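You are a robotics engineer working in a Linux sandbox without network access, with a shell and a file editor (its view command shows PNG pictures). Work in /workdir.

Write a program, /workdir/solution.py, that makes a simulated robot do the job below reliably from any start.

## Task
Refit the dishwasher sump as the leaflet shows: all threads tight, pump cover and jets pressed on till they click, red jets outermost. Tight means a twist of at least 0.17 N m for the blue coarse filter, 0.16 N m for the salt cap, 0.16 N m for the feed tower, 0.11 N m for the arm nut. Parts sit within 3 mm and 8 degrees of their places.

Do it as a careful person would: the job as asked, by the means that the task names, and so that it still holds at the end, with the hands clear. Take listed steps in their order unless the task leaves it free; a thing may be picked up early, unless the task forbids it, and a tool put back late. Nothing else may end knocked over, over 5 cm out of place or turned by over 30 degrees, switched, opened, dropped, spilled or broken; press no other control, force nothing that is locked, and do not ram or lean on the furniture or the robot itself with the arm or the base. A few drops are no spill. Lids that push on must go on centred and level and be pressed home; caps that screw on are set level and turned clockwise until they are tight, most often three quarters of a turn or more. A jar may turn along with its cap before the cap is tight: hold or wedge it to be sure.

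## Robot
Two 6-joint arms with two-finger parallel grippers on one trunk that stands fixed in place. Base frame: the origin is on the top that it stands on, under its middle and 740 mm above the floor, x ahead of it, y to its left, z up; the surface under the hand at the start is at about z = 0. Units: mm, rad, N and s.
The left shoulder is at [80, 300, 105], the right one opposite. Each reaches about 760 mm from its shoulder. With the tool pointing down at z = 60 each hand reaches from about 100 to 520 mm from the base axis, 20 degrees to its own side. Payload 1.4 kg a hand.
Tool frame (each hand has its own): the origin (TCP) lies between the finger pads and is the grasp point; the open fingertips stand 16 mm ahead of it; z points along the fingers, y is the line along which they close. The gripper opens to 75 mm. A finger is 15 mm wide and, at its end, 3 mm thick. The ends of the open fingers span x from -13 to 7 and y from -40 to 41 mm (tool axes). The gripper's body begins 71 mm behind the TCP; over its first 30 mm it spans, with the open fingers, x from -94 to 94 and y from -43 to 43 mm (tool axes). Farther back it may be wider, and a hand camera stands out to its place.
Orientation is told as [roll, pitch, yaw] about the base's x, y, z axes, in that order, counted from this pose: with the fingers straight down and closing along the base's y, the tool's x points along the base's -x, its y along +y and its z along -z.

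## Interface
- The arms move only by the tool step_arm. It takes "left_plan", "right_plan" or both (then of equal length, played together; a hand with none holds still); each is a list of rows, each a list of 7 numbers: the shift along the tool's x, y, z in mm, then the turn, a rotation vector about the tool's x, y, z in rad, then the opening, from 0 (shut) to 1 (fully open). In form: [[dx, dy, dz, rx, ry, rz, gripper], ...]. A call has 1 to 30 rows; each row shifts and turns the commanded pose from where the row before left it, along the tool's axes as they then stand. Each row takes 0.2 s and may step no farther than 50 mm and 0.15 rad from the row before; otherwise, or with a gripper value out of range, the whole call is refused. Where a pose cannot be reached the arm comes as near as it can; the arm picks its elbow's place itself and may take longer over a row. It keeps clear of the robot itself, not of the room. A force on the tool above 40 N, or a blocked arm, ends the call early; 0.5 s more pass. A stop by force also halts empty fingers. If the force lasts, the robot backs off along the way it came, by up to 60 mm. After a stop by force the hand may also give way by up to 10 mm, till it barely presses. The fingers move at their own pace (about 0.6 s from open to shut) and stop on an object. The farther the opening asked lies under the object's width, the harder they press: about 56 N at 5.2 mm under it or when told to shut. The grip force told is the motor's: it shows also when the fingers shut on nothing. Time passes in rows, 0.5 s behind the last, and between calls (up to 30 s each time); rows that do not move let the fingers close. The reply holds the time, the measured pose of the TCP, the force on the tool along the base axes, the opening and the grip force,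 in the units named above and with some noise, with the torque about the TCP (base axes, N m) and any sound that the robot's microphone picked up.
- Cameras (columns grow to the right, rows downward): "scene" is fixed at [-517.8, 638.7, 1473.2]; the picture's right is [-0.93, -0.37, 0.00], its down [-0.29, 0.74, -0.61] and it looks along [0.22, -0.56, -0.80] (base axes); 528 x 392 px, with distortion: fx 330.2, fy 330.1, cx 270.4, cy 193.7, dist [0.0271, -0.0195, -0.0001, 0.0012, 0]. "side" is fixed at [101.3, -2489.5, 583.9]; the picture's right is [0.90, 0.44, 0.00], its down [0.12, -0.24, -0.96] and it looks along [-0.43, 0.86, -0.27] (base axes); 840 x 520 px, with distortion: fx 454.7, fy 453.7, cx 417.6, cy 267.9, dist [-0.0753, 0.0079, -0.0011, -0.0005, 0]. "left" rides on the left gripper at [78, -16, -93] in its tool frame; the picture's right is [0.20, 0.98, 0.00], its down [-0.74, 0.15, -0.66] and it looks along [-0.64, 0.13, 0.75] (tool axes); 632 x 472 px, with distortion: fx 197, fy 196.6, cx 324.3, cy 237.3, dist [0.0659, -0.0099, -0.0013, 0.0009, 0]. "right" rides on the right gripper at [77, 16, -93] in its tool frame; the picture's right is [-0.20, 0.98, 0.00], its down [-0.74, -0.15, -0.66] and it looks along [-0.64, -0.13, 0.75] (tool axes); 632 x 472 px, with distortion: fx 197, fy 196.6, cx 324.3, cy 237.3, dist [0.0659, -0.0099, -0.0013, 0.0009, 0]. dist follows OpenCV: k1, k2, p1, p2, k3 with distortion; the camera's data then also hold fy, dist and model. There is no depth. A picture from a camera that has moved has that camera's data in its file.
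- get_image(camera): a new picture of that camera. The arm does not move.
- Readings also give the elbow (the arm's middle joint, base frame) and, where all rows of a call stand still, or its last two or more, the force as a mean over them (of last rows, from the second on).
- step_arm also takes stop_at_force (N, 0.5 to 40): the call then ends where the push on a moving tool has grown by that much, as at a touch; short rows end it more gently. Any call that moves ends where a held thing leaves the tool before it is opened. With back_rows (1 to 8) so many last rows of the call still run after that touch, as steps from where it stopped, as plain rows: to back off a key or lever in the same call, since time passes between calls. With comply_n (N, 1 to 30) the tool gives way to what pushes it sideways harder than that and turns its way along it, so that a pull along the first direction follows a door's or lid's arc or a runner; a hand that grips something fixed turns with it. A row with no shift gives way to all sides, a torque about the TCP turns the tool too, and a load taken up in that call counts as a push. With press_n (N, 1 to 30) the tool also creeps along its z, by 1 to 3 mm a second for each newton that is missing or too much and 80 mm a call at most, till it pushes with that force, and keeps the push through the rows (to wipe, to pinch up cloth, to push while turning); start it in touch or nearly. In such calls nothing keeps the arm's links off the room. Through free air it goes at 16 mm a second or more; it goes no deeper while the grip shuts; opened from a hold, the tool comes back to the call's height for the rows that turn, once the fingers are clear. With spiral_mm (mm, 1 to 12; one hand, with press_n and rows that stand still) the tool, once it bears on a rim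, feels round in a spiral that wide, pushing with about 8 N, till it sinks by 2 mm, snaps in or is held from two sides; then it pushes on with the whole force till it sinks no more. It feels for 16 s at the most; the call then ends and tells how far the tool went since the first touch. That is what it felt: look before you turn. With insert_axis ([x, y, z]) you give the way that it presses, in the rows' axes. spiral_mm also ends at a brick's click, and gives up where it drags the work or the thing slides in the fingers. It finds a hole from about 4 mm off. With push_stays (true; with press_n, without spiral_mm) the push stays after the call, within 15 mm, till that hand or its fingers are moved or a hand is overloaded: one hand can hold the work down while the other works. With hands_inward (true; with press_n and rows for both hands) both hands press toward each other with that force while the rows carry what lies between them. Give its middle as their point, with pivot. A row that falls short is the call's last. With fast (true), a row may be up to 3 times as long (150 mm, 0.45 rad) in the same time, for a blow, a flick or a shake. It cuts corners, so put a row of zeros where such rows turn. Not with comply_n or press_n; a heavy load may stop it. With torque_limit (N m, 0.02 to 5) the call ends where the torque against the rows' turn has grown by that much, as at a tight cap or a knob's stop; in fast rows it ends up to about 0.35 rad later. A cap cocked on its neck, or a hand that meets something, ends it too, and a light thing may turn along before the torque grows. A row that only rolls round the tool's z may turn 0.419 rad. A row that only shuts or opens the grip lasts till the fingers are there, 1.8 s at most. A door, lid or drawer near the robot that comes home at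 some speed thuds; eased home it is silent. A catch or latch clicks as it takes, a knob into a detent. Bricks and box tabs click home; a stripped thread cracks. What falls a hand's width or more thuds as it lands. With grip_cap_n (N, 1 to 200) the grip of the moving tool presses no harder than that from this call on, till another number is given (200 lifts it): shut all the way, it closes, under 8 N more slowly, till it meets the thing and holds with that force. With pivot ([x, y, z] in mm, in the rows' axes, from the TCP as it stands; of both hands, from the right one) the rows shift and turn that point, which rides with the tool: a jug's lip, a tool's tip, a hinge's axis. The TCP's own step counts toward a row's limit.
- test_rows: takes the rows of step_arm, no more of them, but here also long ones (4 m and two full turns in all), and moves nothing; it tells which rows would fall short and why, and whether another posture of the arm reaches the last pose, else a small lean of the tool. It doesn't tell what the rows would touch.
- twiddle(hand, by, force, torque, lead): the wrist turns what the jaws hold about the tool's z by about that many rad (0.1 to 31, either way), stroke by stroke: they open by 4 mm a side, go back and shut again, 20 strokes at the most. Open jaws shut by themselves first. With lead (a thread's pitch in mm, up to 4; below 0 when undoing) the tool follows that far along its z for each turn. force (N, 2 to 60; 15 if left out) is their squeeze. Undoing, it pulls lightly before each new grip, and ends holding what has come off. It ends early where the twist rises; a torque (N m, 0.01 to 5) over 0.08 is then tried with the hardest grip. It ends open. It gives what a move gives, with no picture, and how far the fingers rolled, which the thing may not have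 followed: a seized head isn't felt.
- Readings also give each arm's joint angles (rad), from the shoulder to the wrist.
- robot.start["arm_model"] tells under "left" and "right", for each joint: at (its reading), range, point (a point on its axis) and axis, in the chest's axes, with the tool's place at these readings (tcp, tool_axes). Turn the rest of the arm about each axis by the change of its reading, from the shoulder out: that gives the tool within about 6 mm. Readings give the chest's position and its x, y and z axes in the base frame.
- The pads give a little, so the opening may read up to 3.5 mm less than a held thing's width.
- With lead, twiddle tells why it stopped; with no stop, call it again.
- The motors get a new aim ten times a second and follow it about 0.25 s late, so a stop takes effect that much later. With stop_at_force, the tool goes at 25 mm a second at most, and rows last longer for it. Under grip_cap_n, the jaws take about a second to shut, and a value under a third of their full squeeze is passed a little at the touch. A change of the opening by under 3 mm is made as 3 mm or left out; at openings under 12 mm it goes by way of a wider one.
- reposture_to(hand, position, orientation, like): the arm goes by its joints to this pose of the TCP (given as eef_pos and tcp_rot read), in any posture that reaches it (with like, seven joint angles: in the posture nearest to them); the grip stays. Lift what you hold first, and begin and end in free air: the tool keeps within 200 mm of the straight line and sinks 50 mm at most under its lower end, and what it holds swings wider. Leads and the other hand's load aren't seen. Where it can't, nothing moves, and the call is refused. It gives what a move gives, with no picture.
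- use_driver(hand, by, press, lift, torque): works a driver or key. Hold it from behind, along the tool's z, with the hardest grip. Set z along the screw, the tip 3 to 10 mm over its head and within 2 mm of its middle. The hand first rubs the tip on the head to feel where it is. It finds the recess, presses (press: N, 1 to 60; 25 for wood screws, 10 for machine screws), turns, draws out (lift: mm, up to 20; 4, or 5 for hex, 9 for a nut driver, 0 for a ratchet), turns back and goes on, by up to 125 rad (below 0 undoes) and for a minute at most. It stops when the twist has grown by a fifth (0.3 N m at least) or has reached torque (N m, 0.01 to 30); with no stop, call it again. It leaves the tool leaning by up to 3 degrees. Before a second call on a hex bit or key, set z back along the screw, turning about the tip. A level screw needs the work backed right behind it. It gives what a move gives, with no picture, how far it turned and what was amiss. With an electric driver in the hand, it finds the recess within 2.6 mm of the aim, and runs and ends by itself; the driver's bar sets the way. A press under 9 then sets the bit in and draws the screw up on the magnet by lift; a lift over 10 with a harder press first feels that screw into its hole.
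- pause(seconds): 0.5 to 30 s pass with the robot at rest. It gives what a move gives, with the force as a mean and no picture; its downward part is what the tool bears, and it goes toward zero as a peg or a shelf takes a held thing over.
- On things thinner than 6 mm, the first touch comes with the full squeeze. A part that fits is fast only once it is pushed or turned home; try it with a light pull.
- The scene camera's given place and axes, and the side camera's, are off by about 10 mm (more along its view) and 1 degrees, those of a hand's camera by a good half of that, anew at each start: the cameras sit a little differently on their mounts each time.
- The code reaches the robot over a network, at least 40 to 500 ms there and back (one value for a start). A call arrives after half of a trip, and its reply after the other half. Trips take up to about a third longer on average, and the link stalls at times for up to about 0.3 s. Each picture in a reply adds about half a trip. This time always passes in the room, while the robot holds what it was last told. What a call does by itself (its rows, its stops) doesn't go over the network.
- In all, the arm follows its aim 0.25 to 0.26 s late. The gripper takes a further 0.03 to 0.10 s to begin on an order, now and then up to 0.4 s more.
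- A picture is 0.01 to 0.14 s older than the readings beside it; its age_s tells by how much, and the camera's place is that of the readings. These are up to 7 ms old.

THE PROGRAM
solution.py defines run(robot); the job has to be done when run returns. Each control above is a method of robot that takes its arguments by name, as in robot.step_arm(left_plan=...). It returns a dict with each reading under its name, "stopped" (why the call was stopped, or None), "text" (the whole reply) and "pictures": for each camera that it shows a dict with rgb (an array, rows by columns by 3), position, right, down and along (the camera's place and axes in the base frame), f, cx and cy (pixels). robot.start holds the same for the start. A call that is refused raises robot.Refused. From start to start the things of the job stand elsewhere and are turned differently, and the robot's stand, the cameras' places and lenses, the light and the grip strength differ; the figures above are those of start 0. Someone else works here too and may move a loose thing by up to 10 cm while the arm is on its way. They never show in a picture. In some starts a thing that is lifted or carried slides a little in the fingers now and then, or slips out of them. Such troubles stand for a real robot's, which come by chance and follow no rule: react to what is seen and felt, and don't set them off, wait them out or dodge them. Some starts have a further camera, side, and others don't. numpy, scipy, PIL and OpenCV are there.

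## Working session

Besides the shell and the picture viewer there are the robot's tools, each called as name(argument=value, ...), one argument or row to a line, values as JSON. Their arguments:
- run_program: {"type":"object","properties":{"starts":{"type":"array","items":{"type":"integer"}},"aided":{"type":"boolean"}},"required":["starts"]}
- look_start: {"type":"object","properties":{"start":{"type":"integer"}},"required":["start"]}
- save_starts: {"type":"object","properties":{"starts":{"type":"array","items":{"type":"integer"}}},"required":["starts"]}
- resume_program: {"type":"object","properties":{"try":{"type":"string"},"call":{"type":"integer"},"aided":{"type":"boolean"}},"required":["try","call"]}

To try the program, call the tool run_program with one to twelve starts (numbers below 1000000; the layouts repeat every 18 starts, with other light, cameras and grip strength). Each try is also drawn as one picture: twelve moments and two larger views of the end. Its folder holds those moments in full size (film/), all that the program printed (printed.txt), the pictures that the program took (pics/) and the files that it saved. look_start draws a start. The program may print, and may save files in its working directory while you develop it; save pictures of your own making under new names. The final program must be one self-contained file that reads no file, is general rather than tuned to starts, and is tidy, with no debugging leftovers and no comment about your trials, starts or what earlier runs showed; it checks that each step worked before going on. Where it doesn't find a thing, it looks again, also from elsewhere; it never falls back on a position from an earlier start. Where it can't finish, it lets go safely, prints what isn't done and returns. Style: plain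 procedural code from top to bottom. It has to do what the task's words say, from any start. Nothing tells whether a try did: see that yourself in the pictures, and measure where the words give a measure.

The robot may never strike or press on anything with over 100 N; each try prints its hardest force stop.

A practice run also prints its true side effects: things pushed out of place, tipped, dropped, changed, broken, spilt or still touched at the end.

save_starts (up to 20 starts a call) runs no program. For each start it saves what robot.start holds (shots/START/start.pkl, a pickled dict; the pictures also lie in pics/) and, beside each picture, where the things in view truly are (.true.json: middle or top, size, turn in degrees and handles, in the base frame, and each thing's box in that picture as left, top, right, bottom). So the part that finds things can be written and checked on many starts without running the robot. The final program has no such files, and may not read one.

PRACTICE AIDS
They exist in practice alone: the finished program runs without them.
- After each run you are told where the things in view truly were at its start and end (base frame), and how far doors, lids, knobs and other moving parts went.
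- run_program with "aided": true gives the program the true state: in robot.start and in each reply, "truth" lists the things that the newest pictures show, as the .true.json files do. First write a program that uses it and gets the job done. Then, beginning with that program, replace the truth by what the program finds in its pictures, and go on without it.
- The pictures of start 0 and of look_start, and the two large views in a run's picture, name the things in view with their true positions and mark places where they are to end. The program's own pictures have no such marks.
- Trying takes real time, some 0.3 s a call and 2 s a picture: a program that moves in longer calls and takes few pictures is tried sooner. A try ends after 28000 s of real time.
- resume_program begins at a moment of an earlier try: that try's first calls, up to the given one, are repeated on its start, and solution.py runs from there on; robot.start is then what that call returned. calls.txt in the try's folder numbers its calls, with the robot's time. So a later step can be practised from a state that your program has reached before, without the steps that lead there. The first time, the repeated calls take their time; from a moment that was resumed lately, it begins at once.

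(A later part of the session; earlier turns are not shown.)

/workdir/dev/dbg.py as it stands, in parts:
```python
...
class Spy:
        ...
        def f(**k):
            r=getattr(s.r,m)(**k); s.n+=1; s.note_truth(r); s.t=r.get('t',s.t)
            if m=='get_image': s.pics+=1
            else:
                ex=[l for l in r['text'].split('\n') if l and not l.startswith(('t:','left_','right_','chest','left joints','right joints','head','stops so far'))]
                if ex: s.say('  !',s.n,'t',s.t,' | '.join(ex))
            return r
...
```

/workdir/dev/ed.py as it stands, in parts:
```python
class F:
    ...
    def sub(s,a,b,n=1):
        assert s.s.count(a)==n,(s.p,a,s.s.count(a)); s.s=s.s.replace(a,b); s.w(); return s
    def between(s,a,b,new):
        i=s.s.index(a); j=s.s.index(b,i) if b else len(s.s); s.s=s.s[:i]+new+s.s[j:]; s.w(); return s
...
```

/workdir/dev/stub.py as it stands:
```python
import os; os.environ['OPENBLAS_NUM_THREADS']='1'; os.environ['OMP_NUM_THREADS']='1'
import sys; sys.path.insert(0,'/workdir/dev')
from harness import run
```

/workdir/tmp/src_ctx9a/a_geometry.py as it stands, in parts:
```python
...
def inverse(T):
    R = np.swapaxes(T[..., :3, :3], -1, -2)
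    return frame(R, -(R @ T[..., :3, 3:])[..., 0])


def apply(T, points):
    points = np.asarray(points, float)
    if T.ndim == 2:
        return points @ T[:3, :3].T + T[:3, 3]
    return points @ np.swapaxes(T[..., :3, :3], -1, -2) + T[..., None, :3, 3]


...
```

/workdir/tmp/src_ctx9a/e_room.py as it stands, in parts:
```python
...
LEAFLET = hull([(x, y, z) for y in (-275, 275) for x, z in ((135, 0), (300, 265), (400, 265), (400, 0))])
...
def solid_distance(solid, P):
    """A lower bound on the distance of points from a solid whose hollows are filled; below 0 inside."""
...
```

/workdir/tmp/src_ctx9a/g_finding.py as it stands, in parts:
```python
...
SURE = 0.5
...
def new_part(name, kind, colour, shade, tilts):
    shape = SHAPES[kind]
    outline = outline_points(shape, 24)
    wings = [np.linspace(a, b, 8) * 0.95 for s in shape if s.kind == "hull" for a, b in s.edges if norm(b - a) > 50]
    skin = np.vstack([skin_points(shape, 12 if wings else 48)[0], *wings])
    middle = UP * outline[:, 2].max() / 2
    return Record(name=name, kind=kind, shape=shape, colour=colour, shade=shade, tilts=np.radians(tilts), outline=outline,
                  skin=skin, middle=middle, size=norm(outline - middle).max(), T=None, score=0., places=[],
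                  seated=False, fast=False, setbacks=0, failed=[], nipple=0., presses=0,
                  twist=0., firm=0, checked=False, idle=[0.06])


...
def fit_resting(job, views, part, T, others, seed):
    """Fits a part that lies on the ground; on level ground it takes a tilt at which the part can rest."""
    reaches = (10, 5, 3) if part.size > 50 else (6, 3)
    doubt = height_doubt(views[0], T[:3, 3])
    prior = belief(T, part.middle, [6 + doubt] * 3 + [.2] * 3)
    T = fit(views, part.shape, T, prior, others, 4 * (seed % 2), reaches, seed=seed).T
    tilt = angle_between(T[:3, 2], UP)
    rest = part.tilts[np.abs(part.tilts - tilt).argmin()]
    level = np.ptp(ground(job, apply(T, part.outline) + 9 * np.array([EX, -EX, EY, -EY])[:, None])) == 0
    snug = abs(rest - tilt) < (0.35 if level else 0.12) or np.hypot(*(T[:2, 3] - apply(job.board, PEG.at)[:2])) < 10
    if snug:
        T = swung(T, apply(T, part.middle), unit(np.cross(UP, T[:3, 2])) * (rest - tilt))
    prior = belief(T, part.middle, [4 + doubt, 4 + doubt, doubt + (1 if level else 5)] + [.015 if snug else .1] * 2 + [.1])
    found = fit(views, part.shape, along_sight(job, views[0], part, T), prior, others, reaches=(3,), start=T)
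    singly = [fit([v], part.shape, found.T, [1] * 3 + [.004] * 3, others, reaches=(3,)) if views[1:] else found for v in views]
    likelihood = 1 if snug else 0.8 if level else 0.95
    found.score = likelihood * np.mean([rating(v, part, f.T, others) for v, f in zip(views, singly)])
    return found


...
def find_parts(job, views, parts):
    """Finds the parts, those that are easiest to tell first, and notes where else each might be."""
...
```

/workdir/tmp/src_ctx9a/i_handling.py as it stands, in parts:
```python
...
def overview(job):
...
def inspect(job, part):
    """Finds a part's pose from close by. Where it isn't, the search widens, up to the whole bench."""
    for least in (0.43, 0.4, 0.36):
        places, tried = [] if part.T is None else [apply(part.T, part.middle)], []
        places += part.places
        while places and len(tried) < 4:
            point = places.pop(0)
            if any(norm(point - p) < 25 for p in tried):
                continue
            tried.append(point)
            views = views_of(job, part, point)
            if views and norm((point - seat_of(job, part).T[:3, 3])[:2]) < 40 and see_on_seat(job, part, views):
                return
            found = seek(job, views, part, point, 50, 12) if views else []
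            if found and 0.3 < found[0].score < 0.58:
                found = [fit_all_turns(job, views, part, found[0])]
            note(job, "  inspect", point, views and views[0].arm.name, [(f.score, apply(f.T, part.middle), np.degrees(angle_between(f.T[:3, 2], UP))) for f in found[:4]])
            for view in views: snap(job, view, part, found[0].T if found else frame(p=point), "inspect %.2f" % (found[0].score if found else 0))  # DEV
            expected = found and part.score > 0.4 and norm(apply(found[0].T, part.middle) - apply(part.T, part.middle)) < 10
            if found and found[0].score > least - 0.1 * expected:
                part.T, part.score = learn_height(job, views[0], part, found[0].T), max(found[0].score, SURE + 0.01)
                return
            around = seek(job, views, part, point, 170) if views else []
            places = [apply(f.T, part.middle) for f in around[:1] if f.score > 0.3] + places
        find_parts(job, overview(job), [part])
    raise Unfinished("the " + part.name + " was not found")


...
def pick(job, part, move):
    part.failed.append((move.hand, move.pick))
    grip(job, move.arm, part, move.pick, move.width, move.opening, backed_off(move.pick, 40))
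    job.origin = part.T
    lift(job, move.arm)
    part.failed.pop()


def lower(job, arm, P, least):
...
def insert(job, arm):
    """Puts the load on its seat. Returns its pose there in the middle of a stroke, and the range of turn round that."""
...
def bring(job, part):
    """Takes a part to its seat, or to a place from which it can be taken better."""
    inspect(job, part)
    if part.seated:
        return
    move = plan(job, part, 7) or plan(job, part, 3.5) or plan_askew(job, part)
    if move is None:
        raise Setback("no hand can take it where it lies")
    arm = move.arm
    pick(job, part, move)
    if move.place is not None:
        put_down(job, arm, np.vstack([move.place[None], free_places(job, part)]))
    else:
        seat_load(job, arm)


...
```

```bash
cd /workdir; time python dev/rp.py
```

```text
[402.2   8.8   0. ]
flat sieve 0.74 [array([433., 246.,  21.])] 59
salt strainer 0.93 [array([ 345., -207.,   23.])] 60
impeller 0.7 [array([ 250., -177.,   24.])] 64
fine filter 0.51 [array([441., 356.,  30.])] 56
pump cover 0.85 [array([ 230., -348.,   29.])] 67
salt cap 0.72 [array([ 362., -339.,   29.])] 68
coarse filter 0.59 [array([332., 402.,  38.])] 10
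feed tower 0.59 [array([419., 416.,  28.])] 116
bearing ring 0.73 [array([255., 244.,  24.])] 10
spray arm 0.76 [array([204.,  67.,  21.])] 95
arm nut 0.6 [array([252., 354.,  21.])] 59
green jet 0.74 [array([ 357., -248.,   21.])] 14
green jet 0.67 [array([ 504., -376.,   21.])] 4
red jet 0.72 [array([ 394., -173.,   21.])] 14
red jet 0.67 [array([ 298., -275.,   21.])] 6
[[ 345. -207.   23.]
 [ 345. -207.   23.]
 [ 345. -207.   23.]
 [ 345. -207.   23.]
 [ 345. -208.   24.]
 [ 345. -208.   24.]
 [ 345. -208.   23.]
 [ 345. -208.   23.]
 [ 345. -208.   23.]
 [ 552.  207.   18.]
 [ 397.  227.   30.]
 [ 315. -118.   53.]
 [ 413.  217.   30.]
 [ 315. -120.   52.]
 [ 453. -124.   53.]
 [ 445. -119.   55.]
 [ 312. -116.   51.]
 [ 308.  -25.   49.]
 [ 341. -206.   29.]
 [ 555. -187.   19.]
 [ 239. -187.   31.]
 [ 257.  353.   29.]
 [ 240. -183.   22.]
 [ 244.  356.   23.]
 [ 245. -178.   29.]
 [ 410.  221.   28.]
 [  81.  375.   19.]
 [ 392.  137.   55.]
 [ 441. -119.   48.]
 [ 310.  -22.   53.]
 [ 385.  243.   23.]
 [ 393.  137.   52.]
 [ 245. -178.   29.]
 [ 453. -118.   53.]
 [ 561. -183.   12.]
 [  78.  377.   19.]
 [  82.  375.   19.]
 [ 545. -186.   18.]
 [ 549.  216.   18.]
 [ 561.  201.   13.]
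 [ 556.  201.   19.]
 [ 310.    6.   53.]
 [ 455.  362.   31.]
 [ 314.  138.   56.]
 [ 327. -121.   49.]
 [ 242.  356.   29.]
 [ 550. -184.   19.]
 [ 315.  139.   53.]
 [ 241.  353.   30.]
 [ 317.  132.   49.]
 [ 442.  135.   54.]
 [ 327.  130.   54.]
 [  76.  383.   13.]
 [ 100. -378.   18.]
 [ 105. -381.   18.]
 [ 127. -350.   13.]
 [ 131. -335.   18.]
 [ 127. -349.   12.]
 [  81. -390.   17.]
 [ 132. -342.   18.]]
(60, 63) 50 [(np.float64(0.05), array([ -54., -199.,   23.]), 0), (np.float64(0.05), array([ -51., -205.,   23.]), 0), (np.float64(0.05), array([ -54., -203.,   23.]), 0)]
(60, 63) 170 [(np.float64(0.24), array([ -81., -137.,   39.]), 111), (np.float64(0.23), array([ -80., -140.,   41.]), 107), (np.float64(0.22), array([ -84., -143.,   46.]), 106)]
(67, 70) 50 [(np.float64(0.45), array([149., 201.,  22.]), 89), (np.float64(0.45), array([149., 201.,  22.]), 89), (np.float64(0.44), array([149., 201.,  22.]), 90)]
(67, 70) 170 [(np.float64(0.44), array([149., 201.,  22.]), 90), (np.float64(0.44), array([149., 201.,  22.]), 90), (np.float64(0.44), array([149., 201.,  22.]), 89)]
(79, 81) 50 []
(79, 81) 170 [(np.float64(0.41), array([151., 200.,  17.]), 90), (np.float64(0.4), array([149., 200.,  16.]), 90), (np.float64(0.39), array([153., 200.,  14.]), 90)]
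(90, 92) 50 [(np.float64(0.42), array([157., 199.,   9.]), 90), (np.float64(0.42), array([157., 199.,   9.]), 90), (np.float64(0.42), array([157., 199.,   9.]), 90)]
(90, 92) 170 [(np.float64(0.44), array([147., 199.,  19.]), 90), (np.float64(0.42), array([157., 199.,   9.]), 90), (np.float64(0.42), array([157., 199.,   9.]), 90)]
(101, 103) 50 []
(101, 103) 170 [(np.float64(0.45), array([151., 201.,  16.]), 90), (np.float64(0.45), array([151., 201.,  16.]), 90), (np.float64(0.44), array([151., 201.,  16.]), 90)]
(112, 114) 50 [(np.float64(0.35), array([147., 201.,  21.]), 90), (np.float64(0.32), array([147., 201.,  21.]), 90), (np.float64(0.32), array([148., 201.,  20.]), 90)]
(112, 114) 170 [(np.float64(0.33), array([147., 201.,  21.]), 90), (np.float64(0.3), array([148., 201.,  20.]), 90), (np.float64(0.3), array([148., 201.,  20.]), 90)]
real	0m50.156s
user	0m49.631s
sys	0m0.207s
```

```bash
cd /workdir; python - <<'E'
import sys; sys.path.insert(0,'dev')
from ed import F
g=F('src/g_finding.py')
g.sub('''    """Fits a part that lies on the ground; on level ground it takes a tilt at which the part can rest."""
''','''    """Fits a part that lies on the ground; on level ground it takes a tilt at which the part can rest.

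    The leaflet's drawings look like parts, so a fit that reaches into the leaflet counts less.
    """
''')
g.sub('''    likelihood = 1 if snug else 0.8 if level else 0.95
''','''    in_leaflet = np.mean(solid_distance(LEAFLET, apply(inverse(job.board) @ found.T, part.skin)) < 0)
    likelihood = (1 if snug else 0.8 if level else 0.95) * (1 - 0.6 * in_leaflet)
''')
g.sub("setbacks=0, failed=[],","setbacks=0, misses=0, failed=[],")
h=F('src/i_handling.py')
h.sub('''    for least in (0.43, 0.4, 0.36):
        places, tried = [] if part.T is None else [apply(part.T, part.middle)], []
        places += part.places
''','''    for overviews, least in enumerate((0.43, 0.43, 0.4, 0.36)):
        if overviews:
            find_parts(job, overview(job), [part])
        places, tried = [] if part.T is None else [apply(part.T, part.middle)], []
        if overviews or part.score <= SURE:
            places += part.places
''')
h.sub('''if f.score > 0.3] + places
        find_parts(job, overview(job), [part])
''','''if f.score > 0.3] + places
''')
h.sub('''    """Takes a part to its seat, or to a place from which it can be taken better."""
    inspect(job, part)
''','''    """Takes a part to its seat, or to a place from which it can be taken better.

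    Where the hands miss it time and again, something else may have been taken for it, so the whole bench is searched.
    """
    part.misses += 1
    if part.misses % 4 == 0:
        last = apply(part.T, part.middle)
        find_parts(job, overview(job), [part])
        part.places.insert(0, last)
    inspect(job, part)
''')
h.sub('''    part.failed.pop()
''','''    part.failed.pop()
    part.misses = 0
''')
E
python dev/rp.py | tail -14; grep -n "part.T = None\|part.T, part.score = None" src/*.py
```

```text
 [  81. -390.   17.]
 [ 132. -342.   18.]]
(60, 63) 50 [(np.float64(0.05), array([ -54., -199.,   23.]), 0), (np.float64(0.05), array([ -51., -205.,   23.]), 0), (np.float64(0.05), array([ -54., -203.,   23.]), 0)]
(60, 63) 170 [(np.float64(0.24), array([ -81., -137.,   39.]), 111), (np.float64(0.23), array([ -80., -140.,   41.]), 107), (np.float64(0.22), array([ -84., -143.,   46.]), 106)]
(67, 70) 50 [(np.float64(0.31), array([149., 201.,  22.]), 90), (np.float64(0.31), array([149., 201.,  22.]), 89), (np.float64(0.31), array([149., 201.,  22.]), 89)]
(67, 70) 170 [(np.float64(0.31), array([149., 201.,  22.]), 90), (np.float64(0.3), array([149., 201.,  22.]), 90), (np.float64(0.3), array([149., 201.,  22.]), 89)]
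(79, 81) 50 []
(79, 81) 170 [(np.float64(0.28), array([149., 200.,  16.]), 90), (np.float64(0.26), array([143., 200.,  18.]), 90), (np.float64(0.25), array([153., 200.,  14.]), 90)]
(90, 92) 50 [(np.float64(0.27), array([157., 199.,   9.]), 90), (np.float64(0.27), array([157., 199.,   9.]), 90), (np.float64(0.27), array([157., 199.,   9.]), 90)]
(90, 92) 170 [(np.float64(0.3), array([147., 199.,  19.]), 90), (np.float64(0.28), array([148., 199.,  18.]), 90), (np.float64(0.28), array([157., 199.,   9.]), 90)]
(101, 103) 50 []
(101, 103) 170 [(np.float64(0.34), array([ 53., 138.,  51.]), 17), (np.float64(0.34), array([ 49., 133.,  51.]), 17), (np.float64(0.34), array([ 48., 143.,  53.]), 17)]
(112, 114) 50 [(np.float64(0.25), array([147., 201.,  21.]), 90), (np.float64(0.22), array([147., 201.,  21.]), 90), (np.float64(0.22), array([148., 201.,  20.]), 90)]
(112, 114) 170 [(np.float64(0.24), array([ 56., 134.,  56.]), 90), (np.float64(0.24), array([ 56., 134.,  55.]), 90), (np.float64(0.23), array([ 56., 134.,  55.]), 90)]
src/g_finding.py:289:        part.T, part.score = None, 0.
src/i_handling.py:408:        arm.load, part.T = None, P @ frame(turns(2, span))
```

```bash
cd /workdir; python - <<'E'
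import sys; sys.path.insert(0,'dev')
from ed import F
h=F('src/i_handling.py')
h.between('''def bring(job, part):''','''    inspect(job, part)
    if part.seated:''','''def reconsider(job, part):
    """Searches the whole bench for a part that the hands miss time and again: something else may pass for it."""
    last = part.T, part.score
    find_parts(job, overview(job), [part])
    if part.score <= SURE:
        part.T, part.score = last


def bring(job, part):
    """Takes a part to its seat, or to a place from which it can be taken better."""
    part.misses += 1
    if part.misses % 4 == 0:
        reconsider(job, part)
''')
E
python dev/build.py tmp/built.py; python dev/lint.py tmp/built.py; diff tmp/solution_021.py tmp/built.py; cp dev/stub.py solution.py
```

```text
unused top: ['run']
unused fields: set()
long lines: [] lines 2053
893c893
<                   seated=False, fast=False, setbacks=0, failed=[], nipple=0., presses=0,
---
>                   seated=False, fast=False, setbacks=0, misses=0, failed=[], nipple=0., presses=0,
1077c1077,1080
<     """Fits a part that lies on the ground; on level ground it takes a tilt at which the part can rest."""
---
>     """Fits a part that lies on the ground; on level ground it takes a tilt at which the part can rest.
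> 
>     The leaflet's drawings look like parts, so a fit that reaches into the leaflet counts less.
>     """
1091c1094,1095
<     likelihood = 1 if snug else 0.8 if level else 0.95
---
>     in_leaflet = np.mean(solid_distance(LEAFLET, apply(inverse(job.board) @ found.T, part.skin)) < 0)
>     likelihood = (1 if snug else 0.8 if level else 0.95) * (1 - 0.6 * in_leaflet)
1463c1467,1469
<     for least in (0.43, 0.4, 0.36):
---
>     for overviews, least in enumerate((0.43, 0.43, 0.4, 0.36)):
>         if overviews:
>             find_parts(job, overview(job), [part])
1465c1471,1472
<         places += part.places
---
>         if overviews or part.score <= SURE:
>             places += part.places
1483d1489
<         find_parts(job, overview(job), [part])
1644a1651
>     part.misses = 0
1855a1863,1870
> def reconsider(job, part):
>     """Searches the whole bench for a part that the hands miss time and again: something else may pass for it."""
>     last = part.T, part.score
>     find_parts(job, overview(job), [part])
>     if part.score <= SURE:
>         part.T, part.score = last
> 
> 
1857a1873,1875
>     part.misses += 1
>     if part.misses % 4 == 0:
>         reconsider(job, part)
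```

run_program(
  starts=[1000,1001,1002,1003,1004,1005,1006,1007,1008,1009,1010,1011],
  aided=true,
)

```text
start 1000: the program ran to its end; ended at 1288 s after 740 calls; force stops 0; side effects: none; picture: runs/024_start1000/film.png
truly, at the start (base frame, mm): pump impeller middle [150.0, -11.0, 14.0], turned -157.0 degrees; flat sieve middle [445.0, 534.0, 19.0], turned 174.0 degrees; fine filter middle [327.0, 572.0, 32.0], turned 163.0 degrees; salt strainer middle [313.0, -36.0, 24.0], turned 102.0 degrees; yellow bearing ring middle [253.0, 395.0, 26.0], turned -90.0 degrees; spray arm middle [230.0, 127.0, 24.0], turned 95.0 degrees; pump cover middle [279.0, -157.0, 28.0], turned 86.0 degrees; blue coarse filter middle [462.0, 396.0, 37.0], turned -50.0 degrees; salt cap middle [437.0, -201.0, 27.0], turned -30.0 degrees; feed tower middle [343.0, 475.0, 28.0], turned -89.0 degrees; arm nut middle [182.0, 459.0, 10.0], turned 107.0 degrees; red jet middle [514.0, -42.0, 9.0], turned 101.0 degrees; green jet middle [477.0, -269.0, 9.0], turned -76.0 degrees; green jet middle [353.0, -252.0, 20.0], turned 15.0 degrees; red jet middle [377.0, -209.0, 20.0], turned -66.0 degrees; red tea towel middle [366.0, -431.0, 25.0], its own corners [[510.0, -447.0, 1.0], [363.0, -367.0, 3.0], [269.0, -510.0, 1.0], [381.0, -502.0, 1.0]], 21% lying open
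truly, at the end (base frame, mm): pump impeller middle [348.0, 108.0, 49.0], turned -108.0 degrees; flat sieve middle [381.0, 242.0, 43.0], turned 133.0 degrees; fine filter middle [382.0, 241.0, 56.0], turned 118.0 degrees; yellow bearing ring middle [422.0, 160.0, 102.0], turned -164.0 degrees; spray arm middle [422.0, 159.0, 119.0], turned 90.0 degrees; pump cover middle [348.0, 108.0, 52.0], turned 119.0 degrees; blue coarse filter middle [382.0, 242.0, 63.0], turned -14.0 degrees; salt cap middle [436.0, 60.0, 51.0], turned 54.0 degrees; feed tower middle [422.0, 160.0, 87.0], turned -124.0 degrees; arm nut middle [422.0, 160.0, 135.0], turned 58.0 degrees; red jet middle [423.0, 284.0, 131.0], turned 100.0 degrees; green jet middle [422.0, 227.0, 131.0], turned 83.0 degrees; green jet middle [421.0, 91.0, 131.0], turned 56.0 degrees; red jet middle [421.0, 34.0, 131.0], turned -39.0 degrees; red tea towel middle [366.0, -431.0, 25.0], its own corners [[510.0, -447.0, 1.0], [363.0, -367.0, 3.0], [269.0, -510.0, 1.0], [381.0, -502.0, 1.0]], 21% lying open; beige work board middle [358.0, 160.0, 11.0], turned -90.0 degrees
The sump is refitted. Twists in N m: salt cap 0.65, coarse filter 0.66, feed tower 0.50, arm nut 0.69

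start 1001: the program ran to its end; ended at 1305 s after 751 calls; force stops 0; side effects: none; picture: runs/024_start1001/film.png
truly, at the start (base frame, mm): pump impeller middle [249.0, -175.0, 25.0], turned 25.0 degrees; flat sieve middle [433.0, 245.0, 19.0], turned -90.0 degrees; fine filter middle [438.0, 355.0, 32.0], turned -90.0 degrees; salt strainer middle [343.0, -205.0, 24.0], turned -90.0 degrees; spray arm middle [203.0, 67.0, 22.0], turned -110.0 degrees; pump cover middle [229.0, -345.0, 28.0], turned 114.0 degrees; blue coarse filter middle [332.0, 401.0, 37.0], turned 114.0 degrees; salt cap middle [360.0, -336.0, 27.0], turned 11.0 degrees; feed tower middle [418.0, 417.0, 28.0], turned 149.0 degrees; arm nut middle [251.0, 356.0, 21.0], turned -27.0 degrees; red jet middle [392.0, -170.0, 20.0], turned 118.0 degrees; green jet middle [501.0, -372.0, 20.0], turned 4.0 degrees; green jet middle [355.0, -245.0, 20.0], turned -173.0 degrees; red jet middle [297.0, -272.0, 20.0], turned 67.0 degrees; red tea towel middle [366.0, -581.0, 25.0], its own corners [[510.0, -597.0, 1.0], [363.0, -517.0, 3.0], [269.0, -660.0, 1.0], [381.0, -652.0, 1.0]], 21% lying open; dishwasher sump middle [400.0, 10.0, 32.0], turned -90.0 degrees
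truly, at the end (base frame, mm): pump impeller middle [348.0, -42.0, 49.0], turned 26.0 degrees; flat sieve middle [383.0, 91.0, 43.0], turned -123.0 degrees; fine filter middle [383.0, 92.0, 56.0], turned -163.0 degrees; salt strainer middle [435.0, -90.0, 48.0], turned -84.0 degrees; yellow bearing ring middle [422.0, 10.0, 102.0], turned -139.0 degrees; spray arm middle [422.0, 9.0, 119.0], turned -90.0 degrees; pump cover middle [348.0, -42.0, 52.0], turned -150.0 degrees; blue coarse filter middle [382.0, 92.0, 63.0], turned 133.0 degrees; salt cap middle [436.0, -90.0, 51.0], turned 105.0 degrees; feed tower middle [422.0, 10.0, 87.0], turned -160.0 degrees; arm nut middle [422.0, 10.0, 135.0], turned -77.0 degrees; red jet middle [423.0, -116.0, 131.0], turned 114.0 degrees; green jet middle [422.0, 77.0, 131.0], turned 62.0 degrees; green jet middle [423.0, -59.0, 131.0], turned -142.0 degrees; red jet middle [421.0, 134.0, 131.0], turned 106.0 degrees; red tea towel middle [366.0, -581.0, 25.0], its own corners [[510.0, -597.0, 1.0], [363.0, -517.0, 3.0], [269.0, -660.0, 1.0], [381.0, -652.0, 1.0]], 21% lying open
flat sieve: it is no longer where it was
The sump is refitted. Twists in N m: salt cap 0.72, coarse filter 0.80, feed tower 0.56, arm nut 0.57

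start 1002: the program ran to its end; ended at 1380 s after 718 calls; force stops 0; side effects: none; picture: runs/024_start1002/film.png
truly, at the start (base frame, mm): pump impeller middle [177.0, 23.0, 14.0], turned 60.0 degrees; flat sieve middle [433.0, 395.0, 19.0], turned -90.0 degrees; fine filter middle [358.0, 622.0, 23.0], turned 174.0 degrees; salt strainer middle [343.0, -55.0, 24.0], turned -90.0 degrees; yellow bearing ring middle [253.0, 395.0, 26.0], turned -90.0 degrees; spray arm middle [246.0, 160.0, 24.0], turned -90.0 degrees; pump cover middle [218.0, -155.0, 28.0], turned 154.0 degrees; blue coarse filter middle [301.0, 487.0, 37.0], turned 17.0 degrees; salt cap middle [509.0, -234.0, 25.0], turned -136.0 degrees; feed tower middle [333.0, 415.0, 63.0], turned -90.0 degrees; arm nut middle [170.0, 335.0, 10.0], turned -109.0 degrees; red jet middle [451.0, -48.0, 20.0], turned -102.0 degrees; green jet middle [343.0, -143.0, 20.0], turned 85.0 degrees; green jet middle [413.0, -86.0, 20.0], turned 169.0 degrees; red jet middle [313.0, -218.0, 20.0], turned 42.0 degrees; red tea towel middle [366.0, -431.0, 25.0], its own corners [[510.0, -447.0, 1.0], [363.0, -367.0, 3.0], [269.0, -510.0, 1.0], [381.0, -502.0, 1.0]], 21% lying open
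truly, at the end (base frame, mm): pump impeller middle [348.0, 108.0, 49.0], turned 101.0 degrees; flat sieve middle [382.0, 242.0, 43.0], turned -109.0 degrees; fine filter middle [382.0, 242.0, 56.0], turned -81.0 degrees; salt strainer middle [435.0, 60.0, 48.0], turned -70.0 degrees; yellow bearing ring middle [422.0, 160.0, 102.0], turned -157.0 degrees; spray arm middle [422.0, 160.0, 119.0], turned -86.0 degrees; pump cover middle [347.0, 108.0, 52.0], turned -166.0 degrees; blue coarse filter middle [382.0, 242.0, 63.0], turned 30.0 degrees; salt cap middle [435.0, 60.0, 51.0], turned -56.0 degrees; feed tower middle [422.0, 160.0, 87.0], turned -75.0 degrees; arm nut middle [422.0, 160.0, 135.0], turned 138.0 degrees; red jet middle [414.0, 284.0, 131.0], turned -69.0 degrees; green jet middle [418.0, 227.0, 131.0], turned 130.0 degrees; green jet middle [426.0, 92.0, 131.0], turned -172.0 degrees; red jet middle [430.0, 35.0, 131.0], turned 72.0 degrees; red tea towel middle [366.0, -431.0, 25.0], its own corners [[510.0, -447.0, 1.0], [363.0, -367.0, 3.0], [269.0, -510.0, 1.0], [381.0, -502.0, 1.0]], 21% lying open
The sump is refitted. Twists in N m: salt cap 0.49, coarse filter 0.56, feed tower 0.67, arm nut 0.56

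start 1003: the program ran to its end; ended at 1356 s after 707 calls; force stops 0; side effects: none; picture: runs/024_start1003/film.png
truly, at the start (base frame, mm): pump impeller middle [150.0, -410.0, 19.0], turned -102.0 degrees; flat sieve middle [383.0, 195.0, 19.0], turned -90.0 degrees; fine filter middle [417.0, 393.0, 27.0], turned 26.0 degrees; salt strainer middle [286.0, -232.0, 24.0], turned 6.0 degrees; yellow bearing ring middle [203.0, 195.0, 26.0], turned -90.0 degrees; spray arm middle [196.0, -40.0, 24.0], turned -90.0 degrees; pump cover middle [117.0, -167.0, 17.0], turned -149.0 degrees; blue coarse filter middle [356.0, 295.0, 37.0], turned 12.0 degrees; salt cap middle [295.0, -331.0, 27.0], turned 38.0 degrees; feed tower middle [265.0, 385.0, 27.0], turned 92.0 degrees; red jet middle [398.0, -230.0, 20.0], turned -90.0 degrees; green jet middle [349.0, -261.0, 20.0], turned 103.0 degrees; green jet middle [443.0, -287.0, 20.0], turned -179.0 degrees; red jet middle [425.0, -443.0, 20.0], turned -33.0 degrees; sump leaflet middle [570.0, -100.0, 133.0], turned -90.0 degrees; dishwasher sump middle [350.0, -40.0, 32.0], turned -90.0 degrees
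truly, at the end (base frame, mm): pump impeller middle [298.0, -92.0, 49.0], turned 47.0 degrees; flat sieve middle [333.0, 42.0, 43.0], turned -108.0 degrees; fine filter middle [333.0, 42.0, 56.0], turned -44.0 degrees; salt strainer middle [386.0, -140.0, 48.0], turned 2.0 degrees; yellow bearing ring middle [372.0, -41.0, 102.0], turned -102.0 degrees; spray arm middle [372.0, -41.0, 119.0], turned -91.0 degrees; pump cover middle [298.0, -92.0, 52.0], turned -138.0 degrees; blue coarse filter middle [332.0, 42.0, 63.0], turned 27.0 degrees; salt cap middle [386.0, -140.0, 51.0], turned 117.0 degrees; feed tower middle [372.0, -40.0, 87.0], turned -155.0 degrees; arm nut middle [372.0, -40.0, 135.0], turned 105.0 degrees; red tea towel middle [316.0, -631.0, 25.0], its own corners [[460.0, -647.0, 1.0], [313.0, -567.0, 3.0], [219.0, -710.0, 1.0], [331.0, -702.0, 1.0]], 21% lying open
The sump is refitted. Twists in N m: salt cap 0.91, coarse filter 0.80, feed tower 0.58, arm nut 0.40

start 1004: the program ran to its end; ended at 1407 s after 814 calls; force stops 0; side effects: none; picture: runs/024_start1004/film.png
truly, at the start (base frame, mm): pump impeller middle [177.0, 9.0, 14.0], turned -162.0 degrees; flat sieve middle [433.0, 345.0, 19.0], turned -90.0 degrees; fine filter middle [494.0, 446.0, 32.0], turned -20.0 degrees; salt strainer middle [479.0, -79.0, 24.0], turned -64.0 degrees; yellow bearing ring middle [253.0, 345.0, 26.0], turned -90.0 degrees; spray arm middle [246.0, 110.0, 24.0], turned -90.0 degrees; pump cover middle [162.0, -203.0, 17.0], turned -126.0 degrees; blue coarse filter middle [393.0, 569.0, 22.0], turned 17.0 degrees; salt cap middle [424.0, -206.0, 27.0], turned -127.0 degrees; feed tower middle [295.0, 435.0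, 28.0], turned -9.0 degrees; arm nut middle [198.0, 356.0, 15.0], turned -89.0 degrees; red jet middle [412.0, -86.0, 20.0], turned 149.0 degrees; green jet middle [396.0, -297.0, 20.0], turned 12.0 degrees; green jet middle [532.0, -308.0, 9.0], turned 65.0 degrees; red tea towel middle [366.0, -481.0, 25.0], its own corners [[510.0, -497.0, 1.0], [363.0, -417.0, 3.0], [269.0, -560.0, 1.0], [381.0, -552.0, 1.0]], 21% lying open; outlet tee middle [346.0, -336.0, -231.0], turned -90.0 degrees
truly, at the end (base frame, mm): flat sieve middle [382.0, 192.0, 43.0], turned -115.0 degrees; fine filter middle [382.0, 192.0, 56.0], turned -71.0 degrees; salt strainer middle [436.0, 10.0, 48.0], turned -58.0 degrees; yellow bearing ring middle [422.0, 110.0, 102.0], turned -159.0 degrees; spray arm middle [422.0, 110.0, 119.0], turned -90.0 degrees; pump cover middle [348.0, 58.0, 52.0], turned -33.0 degrees; blue coarse filter middle [382.0, 192.0, 63.0], turned 41.0 degrees; salt cap middle [436.0, 10.0, 51.0], turned -36.0 degrees; feed tower middle [422.0, 110.0, 87.0], turned 160.0 degrees; arm nut middle [422.0, 110.0, 135.0], turned 83.0 degrees; red jet middle [423.0, -15.0, 131.0], turned 134.0 degrees; green jet middle [423.0, 42.0, 131.0], turned 62.0 degrees; green jet middle [422.0, 178.0, 131.0], turned 149.0 degrees; red jet middle [422.0, 235.0, 131.0], turned 59.0 degrees; red tea towel middle [366.0, -481.0, 25.0], its own corners [[510.0, -497.0, 1.0], [363.0, -417.0, 3.0], [269.0, -560.0, 1.0], [381.0, -552.0, 1.0]], 21% lying open
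The sump is refitted. Twists in N m: salt cap 0.67, coarse filter 0.70, feed tower 0.47, arm nut 0.29

start 1005: the program ran to its end; ended at 1591 s after 816 calls; force stops 0; side effects: none; picture: runs/024_start1005/film.png
truly, at the start (base frame, mm): pump impeller middle [176.0, 99.0, 14.0], turned -16.0 degrees; flat sieve middle [433.0, 345.0, 19.0], turned -90.0 degrees; fine filter middle [440.0, 488.0, 32.0], turned -130.0 degrees; salt strainer middle [350.0, -93.0, 24.0], turned 100.0 degrees; yellow bearing ring middle [253.0, 345.0, 26.0], turned -90.0 degrees; spray arm middle [246.0, 110.0, 24.0], turned -90.0 degrees; pump cover middle [168.0, -132.0, 17.0], turned -127.0 degrees; blue coarse filter middle [345.0, 581.0, 23.0], turned -12.0 degrees; salt cap middle [409.0, -175.0, 27.0], turned -165.0 degrees; feed tower middle [320.0, 457.0, 28.0], turned -91.0 degrees; arm nut middle [194.0, 382.0, 10.0], turned 144.0 degrees; red jet middle [404.0, -102.0, 20.0], turned -89.0 degrees; green jet middle [400.0, -254.0, 20.0], turned 177.0 degrees; red jet middle [515.0, -117.0, 8.0], turned 92.0 degrees; red tea towel middle [366.0, -481.0, 25.0], its own corners [[510.0, -497.0, 1.0], [363.0, -417.0, 3.0], [269.0, -560.0, 1.0], [381.0, -552.0, 1.0]], 21% lying open; outlet tee middle [346.0, -336.0, -231.0], turned -90.0 degrees
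truly, at the end (base frame, mm): pump impeller middle [348.0, 58.0, 49.0], turned 0.0 degrees; flat sieve middle [382.0, 192.0, 43.0], turned -118.0 degrees; fine filter middle [382.0, 192.0, 56.0], turned -172.0 degrees; salt strainer middle [436.0, 10.0, 48.0], turned 122.0 degrees; spray arm middle [422.0, 111.0, 119.0], turned -92.0 degrees; pump cover middle [348.0, 58.0, 52.0], turned -115.0 degrees; blue coarse filter middle [382.0, 192.0, 63.0], turned -149.0 degrees; salt cap middle [436.0, 10.0, 51.0], turned -85.0 degrees; feed tower middle [422.0, 110.0, 87.0], turned -154.0 degrees; arm nut middle [422.0, 110.0, 135.0], turned -176.0 degrees; red tea towel middle [366.0, -481.0, 25.0], its own corners [[510.0, -497.0, 1.0], [363.0, -417.0, 3.0], [269.0, -560.0, 1.0], [381.0, -552.0, 1.0]], 21% lying open
red jet: it slipped out of the fingers
Stopped: the red jet was not found
Not done: red jet

start 1006: the program ran to its end; ended at 1384 s after 745 calls; force stops 0; side effects: none; picture: runs/024_start1006/film.png
truly, at the start (base frame, mm): pump impeller middle [203.0, -3.0, 21.0], turned 178.0 degrees; flat sieve middle [433.0, 495.0, 19.0], turned -90.0 degrees; fine filter middle [521.0, 641.0, 27.0], turned -149.0 degrees; salt strainer middle [450.0, 64.0, 24.0], turned 55.0 degrees; yellow bearing ring middle [253.0, 495.0, 26.0], turned -90.0 degrees; spray arm middle [217.0, 317.0, 24.0], turned -89.0 degrees; pump cover middle [194.0, -74.0, 23.0], turned -68.0 degrees; blue coarse filter middle [403.0, 705.0, 22.0], turned 36.0 degrees; salt cap middle [344.0, -11.0, 27.0], turned -4.0 degrees; feed tower middle [331.0, 593.0, 28.0], turned 106.0 degrees; arm nut middle [176.0, 508.0, 10.0], turned -97.0 degrees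; red jet middle [521.0, 49.0, 8.0], turned 88.0 degrees; green jet middle [482.0, 2.0, 20.0], turned 141.0 degrees; green jet middle [407.0, -168.0, 9.0], turned -139.0 degrees; red jet middle [416.0, -101.0, 20.0], turned -25.0 degrees; dishwasher sump middle [400.0, 260.0, 32.0], turned -90.0 degrees
truly, at the end (base frame, mm): flat sieve middle [381.0, 342.0, 43.0], turned -98.0 degrees; fine filter middle [382.0, 342.0, 56.0], turned -171.0 degrees; salt strainer middle [435.0, 160.0, 48.0], turned 66.0 degrees; yellow bearing ring middle [422.0, 260.0, 102.0], turned -135.0 degrees; spray arm middle [422.0, 260.0, 119.0], turned -90.0 degrees; pump cover middle [348.0, 208.0, 52.0], turned -2.0 degrees; blue coarse filter middle [381.0, 342.0, 63.0], turned 62.0 degrees; salt cap middle [436.0, 160.0, 51.0], turned 94.0 degrees; feed tower middle [422.0, 260.0, 87.0], turned -86.0 degrees; arm nut middle [422.0, 260.0, 135.0], turned -109.0 degrees; red jet middle [422.0, 385.0, 131.0], turned 33.0 degrees; green jet middle [422.0, 328.0, 131.0], turned 178.0 degrees; green jet middle [421.0, 192.0, 131.0], turned -66.0 degrees; red jet middle [421.0, 135.0, 131.0], turned -8.0 degrees; red tea towel middle [366.0, -331.0, 25.0], its own corners [[510.0, -347.0, 1.0], [363.0, -267.0, 3.0], [269.0, -410.0, 1.0], [381.0, -402.0, 1.0]], 21% lying open; beige work board middle [358.0, 260.0, 11.0], turned -90.0 degrees
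The sump is refitted. Twists in N m: salt cap 0.87, coarse filter 0.74, feed tower 0.81, arm nut 0.56

start 1007: the program ran to its end; ended at 1239 s after 734 calls; force stops 0; side effects: none; picture: runs/024_start1007/film.png
truly, at the start (base frame, mm): pump impeller middle [252.0, 22.0, 25.0], turned -52.0 degrees; flat sieve middle [433.0, 495.0, 19.0], turned -90.0 degrees; fine filter middle [337.0, 604.0, 32.0], turned -176.0 degrees; salt strainer middle [356.0, 43.0, 24.0], turned -36.0 degrees; yellow bearing ring middle [253.0, 495.0, 26.0], turned -90.0 degrees; spray arm middle [204.0, 225.0, 20.0], turned -95.0 degrees; pump cover middle [188.0, -79.0, 22.0], turned 170.0 degrees; blue coarse filter middle [437.0, 704.0, 22.0], turned -175.0 degrees; salt cap middle [290.0, -105.0, 27.0], turned 119.0 degrees; feed tower middle [364.0, 678.0, 27.0], turned 122.0 degrees; arm nut middle [171.0, 590.0, 10.0], turned -14.0 degrees; red jet middle [471.0, 71.0, 20.0], turned -96.0 degrees; green jet middle [404.0, -52.0, 20.0], turned -127.0 degrees; green jet middle [515.0, -74.0, 9.0], turned 168.0 degrees; red jet middle [427.0, -155.0, 20.0], turned 38.0 degrees; dishwasher sump middle [400.0, 260.0, 32.0], turned -90.0 degrees
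truly, at the end (base frame, mm): pump impeller middle [348.0, 208.0, 49.0], turned -17.0 degrees; flat sieve middle [382.0, 342.0, 43.0], turned -116.0 degrees; fine filter middle [382.0, 342.0, 56.0], turned 145.0 degrees; salt strainer middle [435.0, 160.0, 48.0], turned -20.0 degrees; yellow bearing ring middle [422.0, 259.0, 102.0], turned -135.0 degrees; spray arm middle [422.0, 260.0, 119.0], turned -89.0 degrees; pump cover middle [348.0, 208.0, 52.0], turned -135.0 degrees; blue coarse filter middle [382.0, 342.0, 63.0], turned -125.0 degrees; salt cap middle [436.0, 160.0, 51.0], turned -151.0 degrees; feed tower middle [422.0, 260.0, 87.0], turned -132.0 degrees; arm nut middle [422.0, 260.0, 135.0], turned -31.0 degrees; red jet middle [421.0, 385.0, 131.0], turned -52.0 degrees; green jet middle [423.0, 192.0, 131.0], turned -98.0 degrees; green jet middle [421.0, 328.0, 131.0], turned 164.0 degrees; red jet middle [424.0, 135.0, 131.0], turned 54.0 degrees; red tea towel middle [366.0, -331.0, 25.0], its own corners [[510.0, -347.0, 1.0], [363.0, -267.0, 3.0], [269.0, -410.0, 1.0], [381.0, -402.0, 1.0]], 21% lying open
The sump is refitted. Twists in N m: salt cap 0.44, coarse filter 0.62, feed tower 0.70, arm nut 0.79

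start 1008: the program ran to its end; ended at 1755 s after 882 calls; force stops 0; side effects: none; picture: runs/024_start1008/film.png
truly, at the start (base frame, mm): pump impeller middle [161.0, -72.0, 14.0], turned -9.0 degrees; flat sieve middle [433.0, 245.0, 19.0], turned -90.0 degrees; fine filter middle [470.0, 400.0, 32.0], turned 94.0 degrees; salt strainer middle [317.0, -173.0, 24.0], turned 37.0 degrees; spray arm middle [246.0, 10.0, 24.0], turned -90.0 degrees; pump cover middle [283.0, -309.0, 28.0], turned 149.0 degrees; blue coarse filter middle [325.0, 415.0, 37.0], turned -168.0 degrees; salt cap middle [392.0, -378.0, 27.0], turned -151.0 degrees; feed tower middle [318.0, 303.0, 28.0], turned 155.0 degrees; arm nut middle [179.0, 157.0, 10.0], turned 12.0 degrees; red jet middle [482.0, -201.0, 20.0], turned -147.0 degrees; green jet middle [449.0, -273.0, 20.0], turned 165.0 degrees; green jet middle [324.0, -235.0, 20.0], turned -23.0 degrees; red jet middle [529.0, -340.0, 9.0], turned -134.0 degrees; dishwasher sump middle [400.0, 10.0, 32.0], turned -90.0 degrees; red tea towel middle [366.0, -581.0, 25.0], its own corners [[510.0, -597.0, 1.0], [363.0, -517.0, 3.0], [269.0, -660.0, 1.0], [381.0, -652.0, 1.0]], 21% lying open
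truly, at the end (base frame, mm): pump impeller middle [348.0, -42.0, 49.0], turned -42.0 degrees; flat sieve middle [383.0, 93.0, 43.0], turned -117.0 degrees; fine filter middle [383.0, 92.0, 56.0], turned 47.0 degrees; salt strainer middle [436.0, -90.0, 48.0], turned 39.0 degrees; yellow bearing ring middle [423.0, 10.0, 102.0], turned -139.0 degrees; spray arm middle [423.0, 10.0, 119.0], turned -90.0 degrees; pump cover middle [348.0, -42.0, 52.0], turned -171.0 degrees; blue coarse filter middle [383.0, 92.0, 63.0], turned -163.0 degrees; salt cap middle [436.0, -90.0, 51.0], turned -48.0 degrees; feed tower middle [422.0, 10.0, 87.0], turned 145.0 degrees; arm nut middle [422.0, 10.0, 135.0], turned 26.0 degrees; red jet middle [423.0, -115.0, 131.0], turned -139.0 degrees; green jet middle [423.0, -58.0, 131.0], turned -175.0 degrees; green jet middle [422.0, 78.0, 131.0], turned 2.0 degrees; red jet middle [422.0, 135.0, 131.0], turned 6.0 degrees; red tea towel middle [366.0, -581.0, 25.0], its own corners [[510.0, -597.0, 1.0], [363.0, -517.0, 3.0], [269.0, -660.0, 1.0], [381.0, -652.0, 1.0]], 21% lying open
The sump is refitted. Twists in N m: salt cap 0.43, coarse filter 0.89, feed tower 0.47, arm nut 0.66

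start 1009: the program ran to its end; ended at 1436 s after 765 calls; force stops 0; side effects: none; picture: runs/024_start1009/film.png
truly, at the start (base frame, mm): pump impeller middle [201.0, -411.0, 20.0], turned 35.0 degrees; flat sieve middle [433.0, 195.0, 19.0], turned -90.0 degrees; fine filter middle [475.0, 325.0, 32.0], turned -108.0 degrees; salt strainer middle [343.0, -255.0, 24.0], turned -90.0 degrees; yellow bearing ring middle [253.0, 195.0, 26.0], turned -90.0 degrees; spray arm middle [148.0, -7.0, 13.0], turned -76.0 degrees; pump cover middle [222.0, -213.0, 28.0], turned -46.0 degrees; blue coarse filter middle [322.0, 345.0, 37.0], turned 117.0 degrees; salt cap middle [455.0, -359.0, 27.0], turned -46.0 degrees; feed tower middle [335.0, 194.0, 28.0], turned -105.0 degrees; arm nut middle [195.0, 244.0, 10.0], turned -82.0 degrees; red jet middle [386.0, -218.0, 20.0], turned 171.0 degrees; green jet middle [491.0, -470.0, 9.0], turned -136.0 degrees; green jet middle [434.0, -440.0, 20.0], turned 76.0 degrees; red jet middle [382.0, -426.0, 20.0], turned -26.0 degrees; dishwasher sump middle [400.0, -40.0, 32.0], turned -90.0 degrees
truly, at the end (base frame, mm): pump impeller middle [348.0, -92.0, 49.0], turned 154.0 degrees; flat sieve middle [382.0, 43.0, 43.0], turned -106.0 degrees; fine filter middle [383.0, 42.0, 56.0], turned -158.0 degrees; salt strainer middle [435.0, -140.0, 48.0], turned -82.0 degrees; yellow bearing ring middle [422.0, -40.0, 102.0], turned -130.0 degrees; spray arm middle [422.0, -40.0, 119.0], turned -85.0 degrees; pump cover middle [348.0, -92.0, 52.0], turned -17.0 degrees; blue coarse filter middle [382.0, 42.0, 63.0], turned 119.0 degrees; salt cap middle [436.0, -140.0, 51.0], turned 59.0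 degrees; feed tower middle [422.0, -40.0, 87.0], turned -115.0 degrees; arm nut middle [422.0, -40.0, 135.0], turned -85.0 degrees; red jet middle [433.0, -165.0, 131.0], turned 169.0 degrees; green jet middle [417.0, 27.0, 131.0], turned -14.0 degrees; green jet middle [428.0, -108.0, 131.0], turned 133.0 degrees; red jet middle [412.0, 84.0, 131.0], turned 39.0 degrees; red tea towel middle [366.0, -631.0, 25.0], its own corners [[510.0, -647.0, 1.0], [363.0, -567.0, 3.0], [269.0, -710.0, 1.0], [381.0, -702.0, 1.0]], 21% lying open
green jet: the fingers did not close on it as they should
The sump is refitted. Twists in N m: salt cap 0.40, coarse filter 0.55, feed tower 0.72, arm nut 0.38

start 1010: the program ran to its end; ended at 1082 s after 575 calls; force stops 0; side effects: none; picture: runs/024_start1010/film.png
truly, at the start (base frame, mm): pump impeller middle [172.0, 42.0, 14.0], turned -60.0 degrees; flat sieve middle [457.0, 384.0, 19.0], turned -167.0 degrees; fine filter middle [409.0, 556.0, 32.0], turned 12.0 degrees; salt strainer middle [301.0, -32.0, 24.0], turned -158.0 degrees; yellow bearing ring middle [253.0, 395.0, 26.0], turned -90.0 degrees; spray arm middle [246.0, 160.0, 24.0], turned -90.0 degrees; pump cover middle [194.0, -142.0, 23.0], turned -112.0 degrees; blue coarse filter middle [323.0, 541.0, 37.0], turned -46.0 degrees; salt cap middle [442.0, -273.0, 22.0], turned -70.0 degrees; feed tower middle [356.0, 422.0, 28.0], turned -21.0 degrees; arm nut middle [181.0, 375.0, 10.0], turned -178.0 degrees; green jet middle [306.0, -180.0, 20.0], turned -93.0 degrees; green jet middle [461.0, -196.0, 20.0], turned 93.0 degrees; red jet middle [497.0, -106.0, 20.0], turned 113.0 degrees; red tea towel middle [366.0,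 -431.0, 25.0], its own corners [[510.0, -447.0, 1.0], [363.0, -367.0, 3.0], [269.0, -510.0, 1.0], [381.0, -502.0, 1.0]], 21% lying open; outlet tee middle [346.0, -286.0, -231.0], turned -90.0 degrees
truly, at the end (base frame, mm): flat sieve middle [382.0, 242.0, 43.0], turned 170.0 degrees; fine filter middle [382.0, 242.0, 56.0], turned -34.0 degrees; salt strainer middle [435.0, 60.0, 48.0], turned -141.0 degrees; yellow bearing ring middle [421.0, 160.0, 102.0], turned -156.0 degrees; spray arm middle [270.0, 160.0, 34.0], turned -87.0 degrees; pump cover middle [348.0, 108.0, 52.0], turned -82.0 degrees; blue coarse filter middle [382.0, 242.0, 63.0], turned -30.0 degrees; salt cap middle [436.0, 60.0, 51.0], turned 80.0 degrees; feed tower middle [422.0, 160.0, 87.0], turned -145.0 degrees; arm nut middle [181.0, 375.0, 10.0], turned -178.0 degrees; green jet middle [306.0, -180.0, 20.0], turned -93.0 degrees; red jet middle [497.0, -106.0, 20.0], turned 113.0 degrees; red tea towel middle [366.0, -431.0, 25.0], its own corners [[510.0, -447.0, 1.0], [363.0, -367.0, 3.0], [269.0, -510.0, 1.0], [381.0, -502.0, 1.0]], 21% lying open; beige work board middle [358.0, 160.0, 11.0], turned -90.0 degrees; dishwasher sump middle [400.0, 160.0, 32.0], turned -90.0 degrees
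spray arm: it slipped out of the fingers
Stopped: the spray arm was not found
Not done: spray arm, arm nut, green jet, green jet, red jet, red jet

start 1011: the program ran to its end; ended at 386 s after 241 calls; force stops 0; side effects: none; picture: runs/024_start1011/film.png
truly, at the start (base frame, mm): pump impeller middle [242.0, -329.0, 25.0], turned 81.0 degrees; flat sieve middle [457.0, 352.0, 19.0], turned 98.0 degrees; fine filter middle [355.0, 427.0, 32.0], turned -156.0 degrees; salt strainer middle [362.0, -157.0, 24.0], turned -11.0 degrees; yellow bearing ring middle [253.0, 295.0, 26.0], turned -90.0 degrees; spray arm middle [186.0, 78.0, 13.0], turned -92.0 degrees; pump cover middle [188.0, -228.0, 22.0], turned 21.0 degrees; blue coarse filter middle [488.0, 473.0, 37.0], turned -164.0 degrees; salt cap middle [479.0, -262.0, 27.0], turned -28.0 degrees; feed tower middle [347.0, 349.0, 28.0], turned -45.0 degrees; arm nut middle [280.0, 345.0, 21.0], turned 127.0 degrees; red jet middle [415.0, -136.0, 20.0], turned -15.0 degrees; green jet middle [419.0, -218.0, 20.0], turned -80.0 degrees; green jet middle [306.0, -320.0, 20.0], turned -106.0 degrees; red jet middle [412.0, -368.0, 9.0], turned -54.0 degrees; dishwasher sump middle [400.0, 60.0, 32.0], turned -90.0 degrees
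truly, at the end (base frame, mm): pump impeller middle [348.0, 8.0, 49.0], turned 158.0 degrees; flat sieve middle [381.0, 142.0, 43.0], turned 70.0 degrees; fine filter middle [355.0, 427.0, 32.0], turned -156.0 degrees; salt strainer middle [435.0, -40.0, 48.0], turned 2.0 degrees; spray arm middle [186.0, 78.0, 13.0], turned -92.0 degrees; pump cover middle [187.0, -228.0, 22.0], turned 21.0 degrees; blue coarse filter middle [488.0, 473.0, 37.0], turned -164.0 degrees; salt cap middle [479.0, -262.0, 27.0], turned -28.0 degrees; feed tower middle [350.0, 351.0, 28.0], turned 39.0 degrees; red jet middle [415.0, -136.0, 20.0], turned -16.0 degrees; green jet middle [419.0, -218.0, 20.0], turned -80.0 degrees; green jet middle [306.0, -320.0, 20.0], turned -107.0 degrees; red jet middle [412.0, -368.0, 9.0], turned -54.0 degrees; red tea towel middle [366.0, -531.0, 25.0], its own corners [[510.0, -547.0, 1.0], [363.0, -467.0, 3.0], [269.0, -610.0, 1.0], [381.0, -602.0, 1.0]], 21% lying open
Stopped: the fine filter was not found
Not done: fine filter, pump cover, salt cap, coarse filter, feed tower, bearing ring, spray arm, arm nut, green jet, green jet, red jet, red jet
```

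```bash
cd /workdir; cp tmp/solution_021.py solution.py; grep -n "SETBACK\|TRACE" runs/023_start*/log* | cut -c1-150 | head -40
```

```text
grep: runs/023_start*/log*: No such file or directory
```

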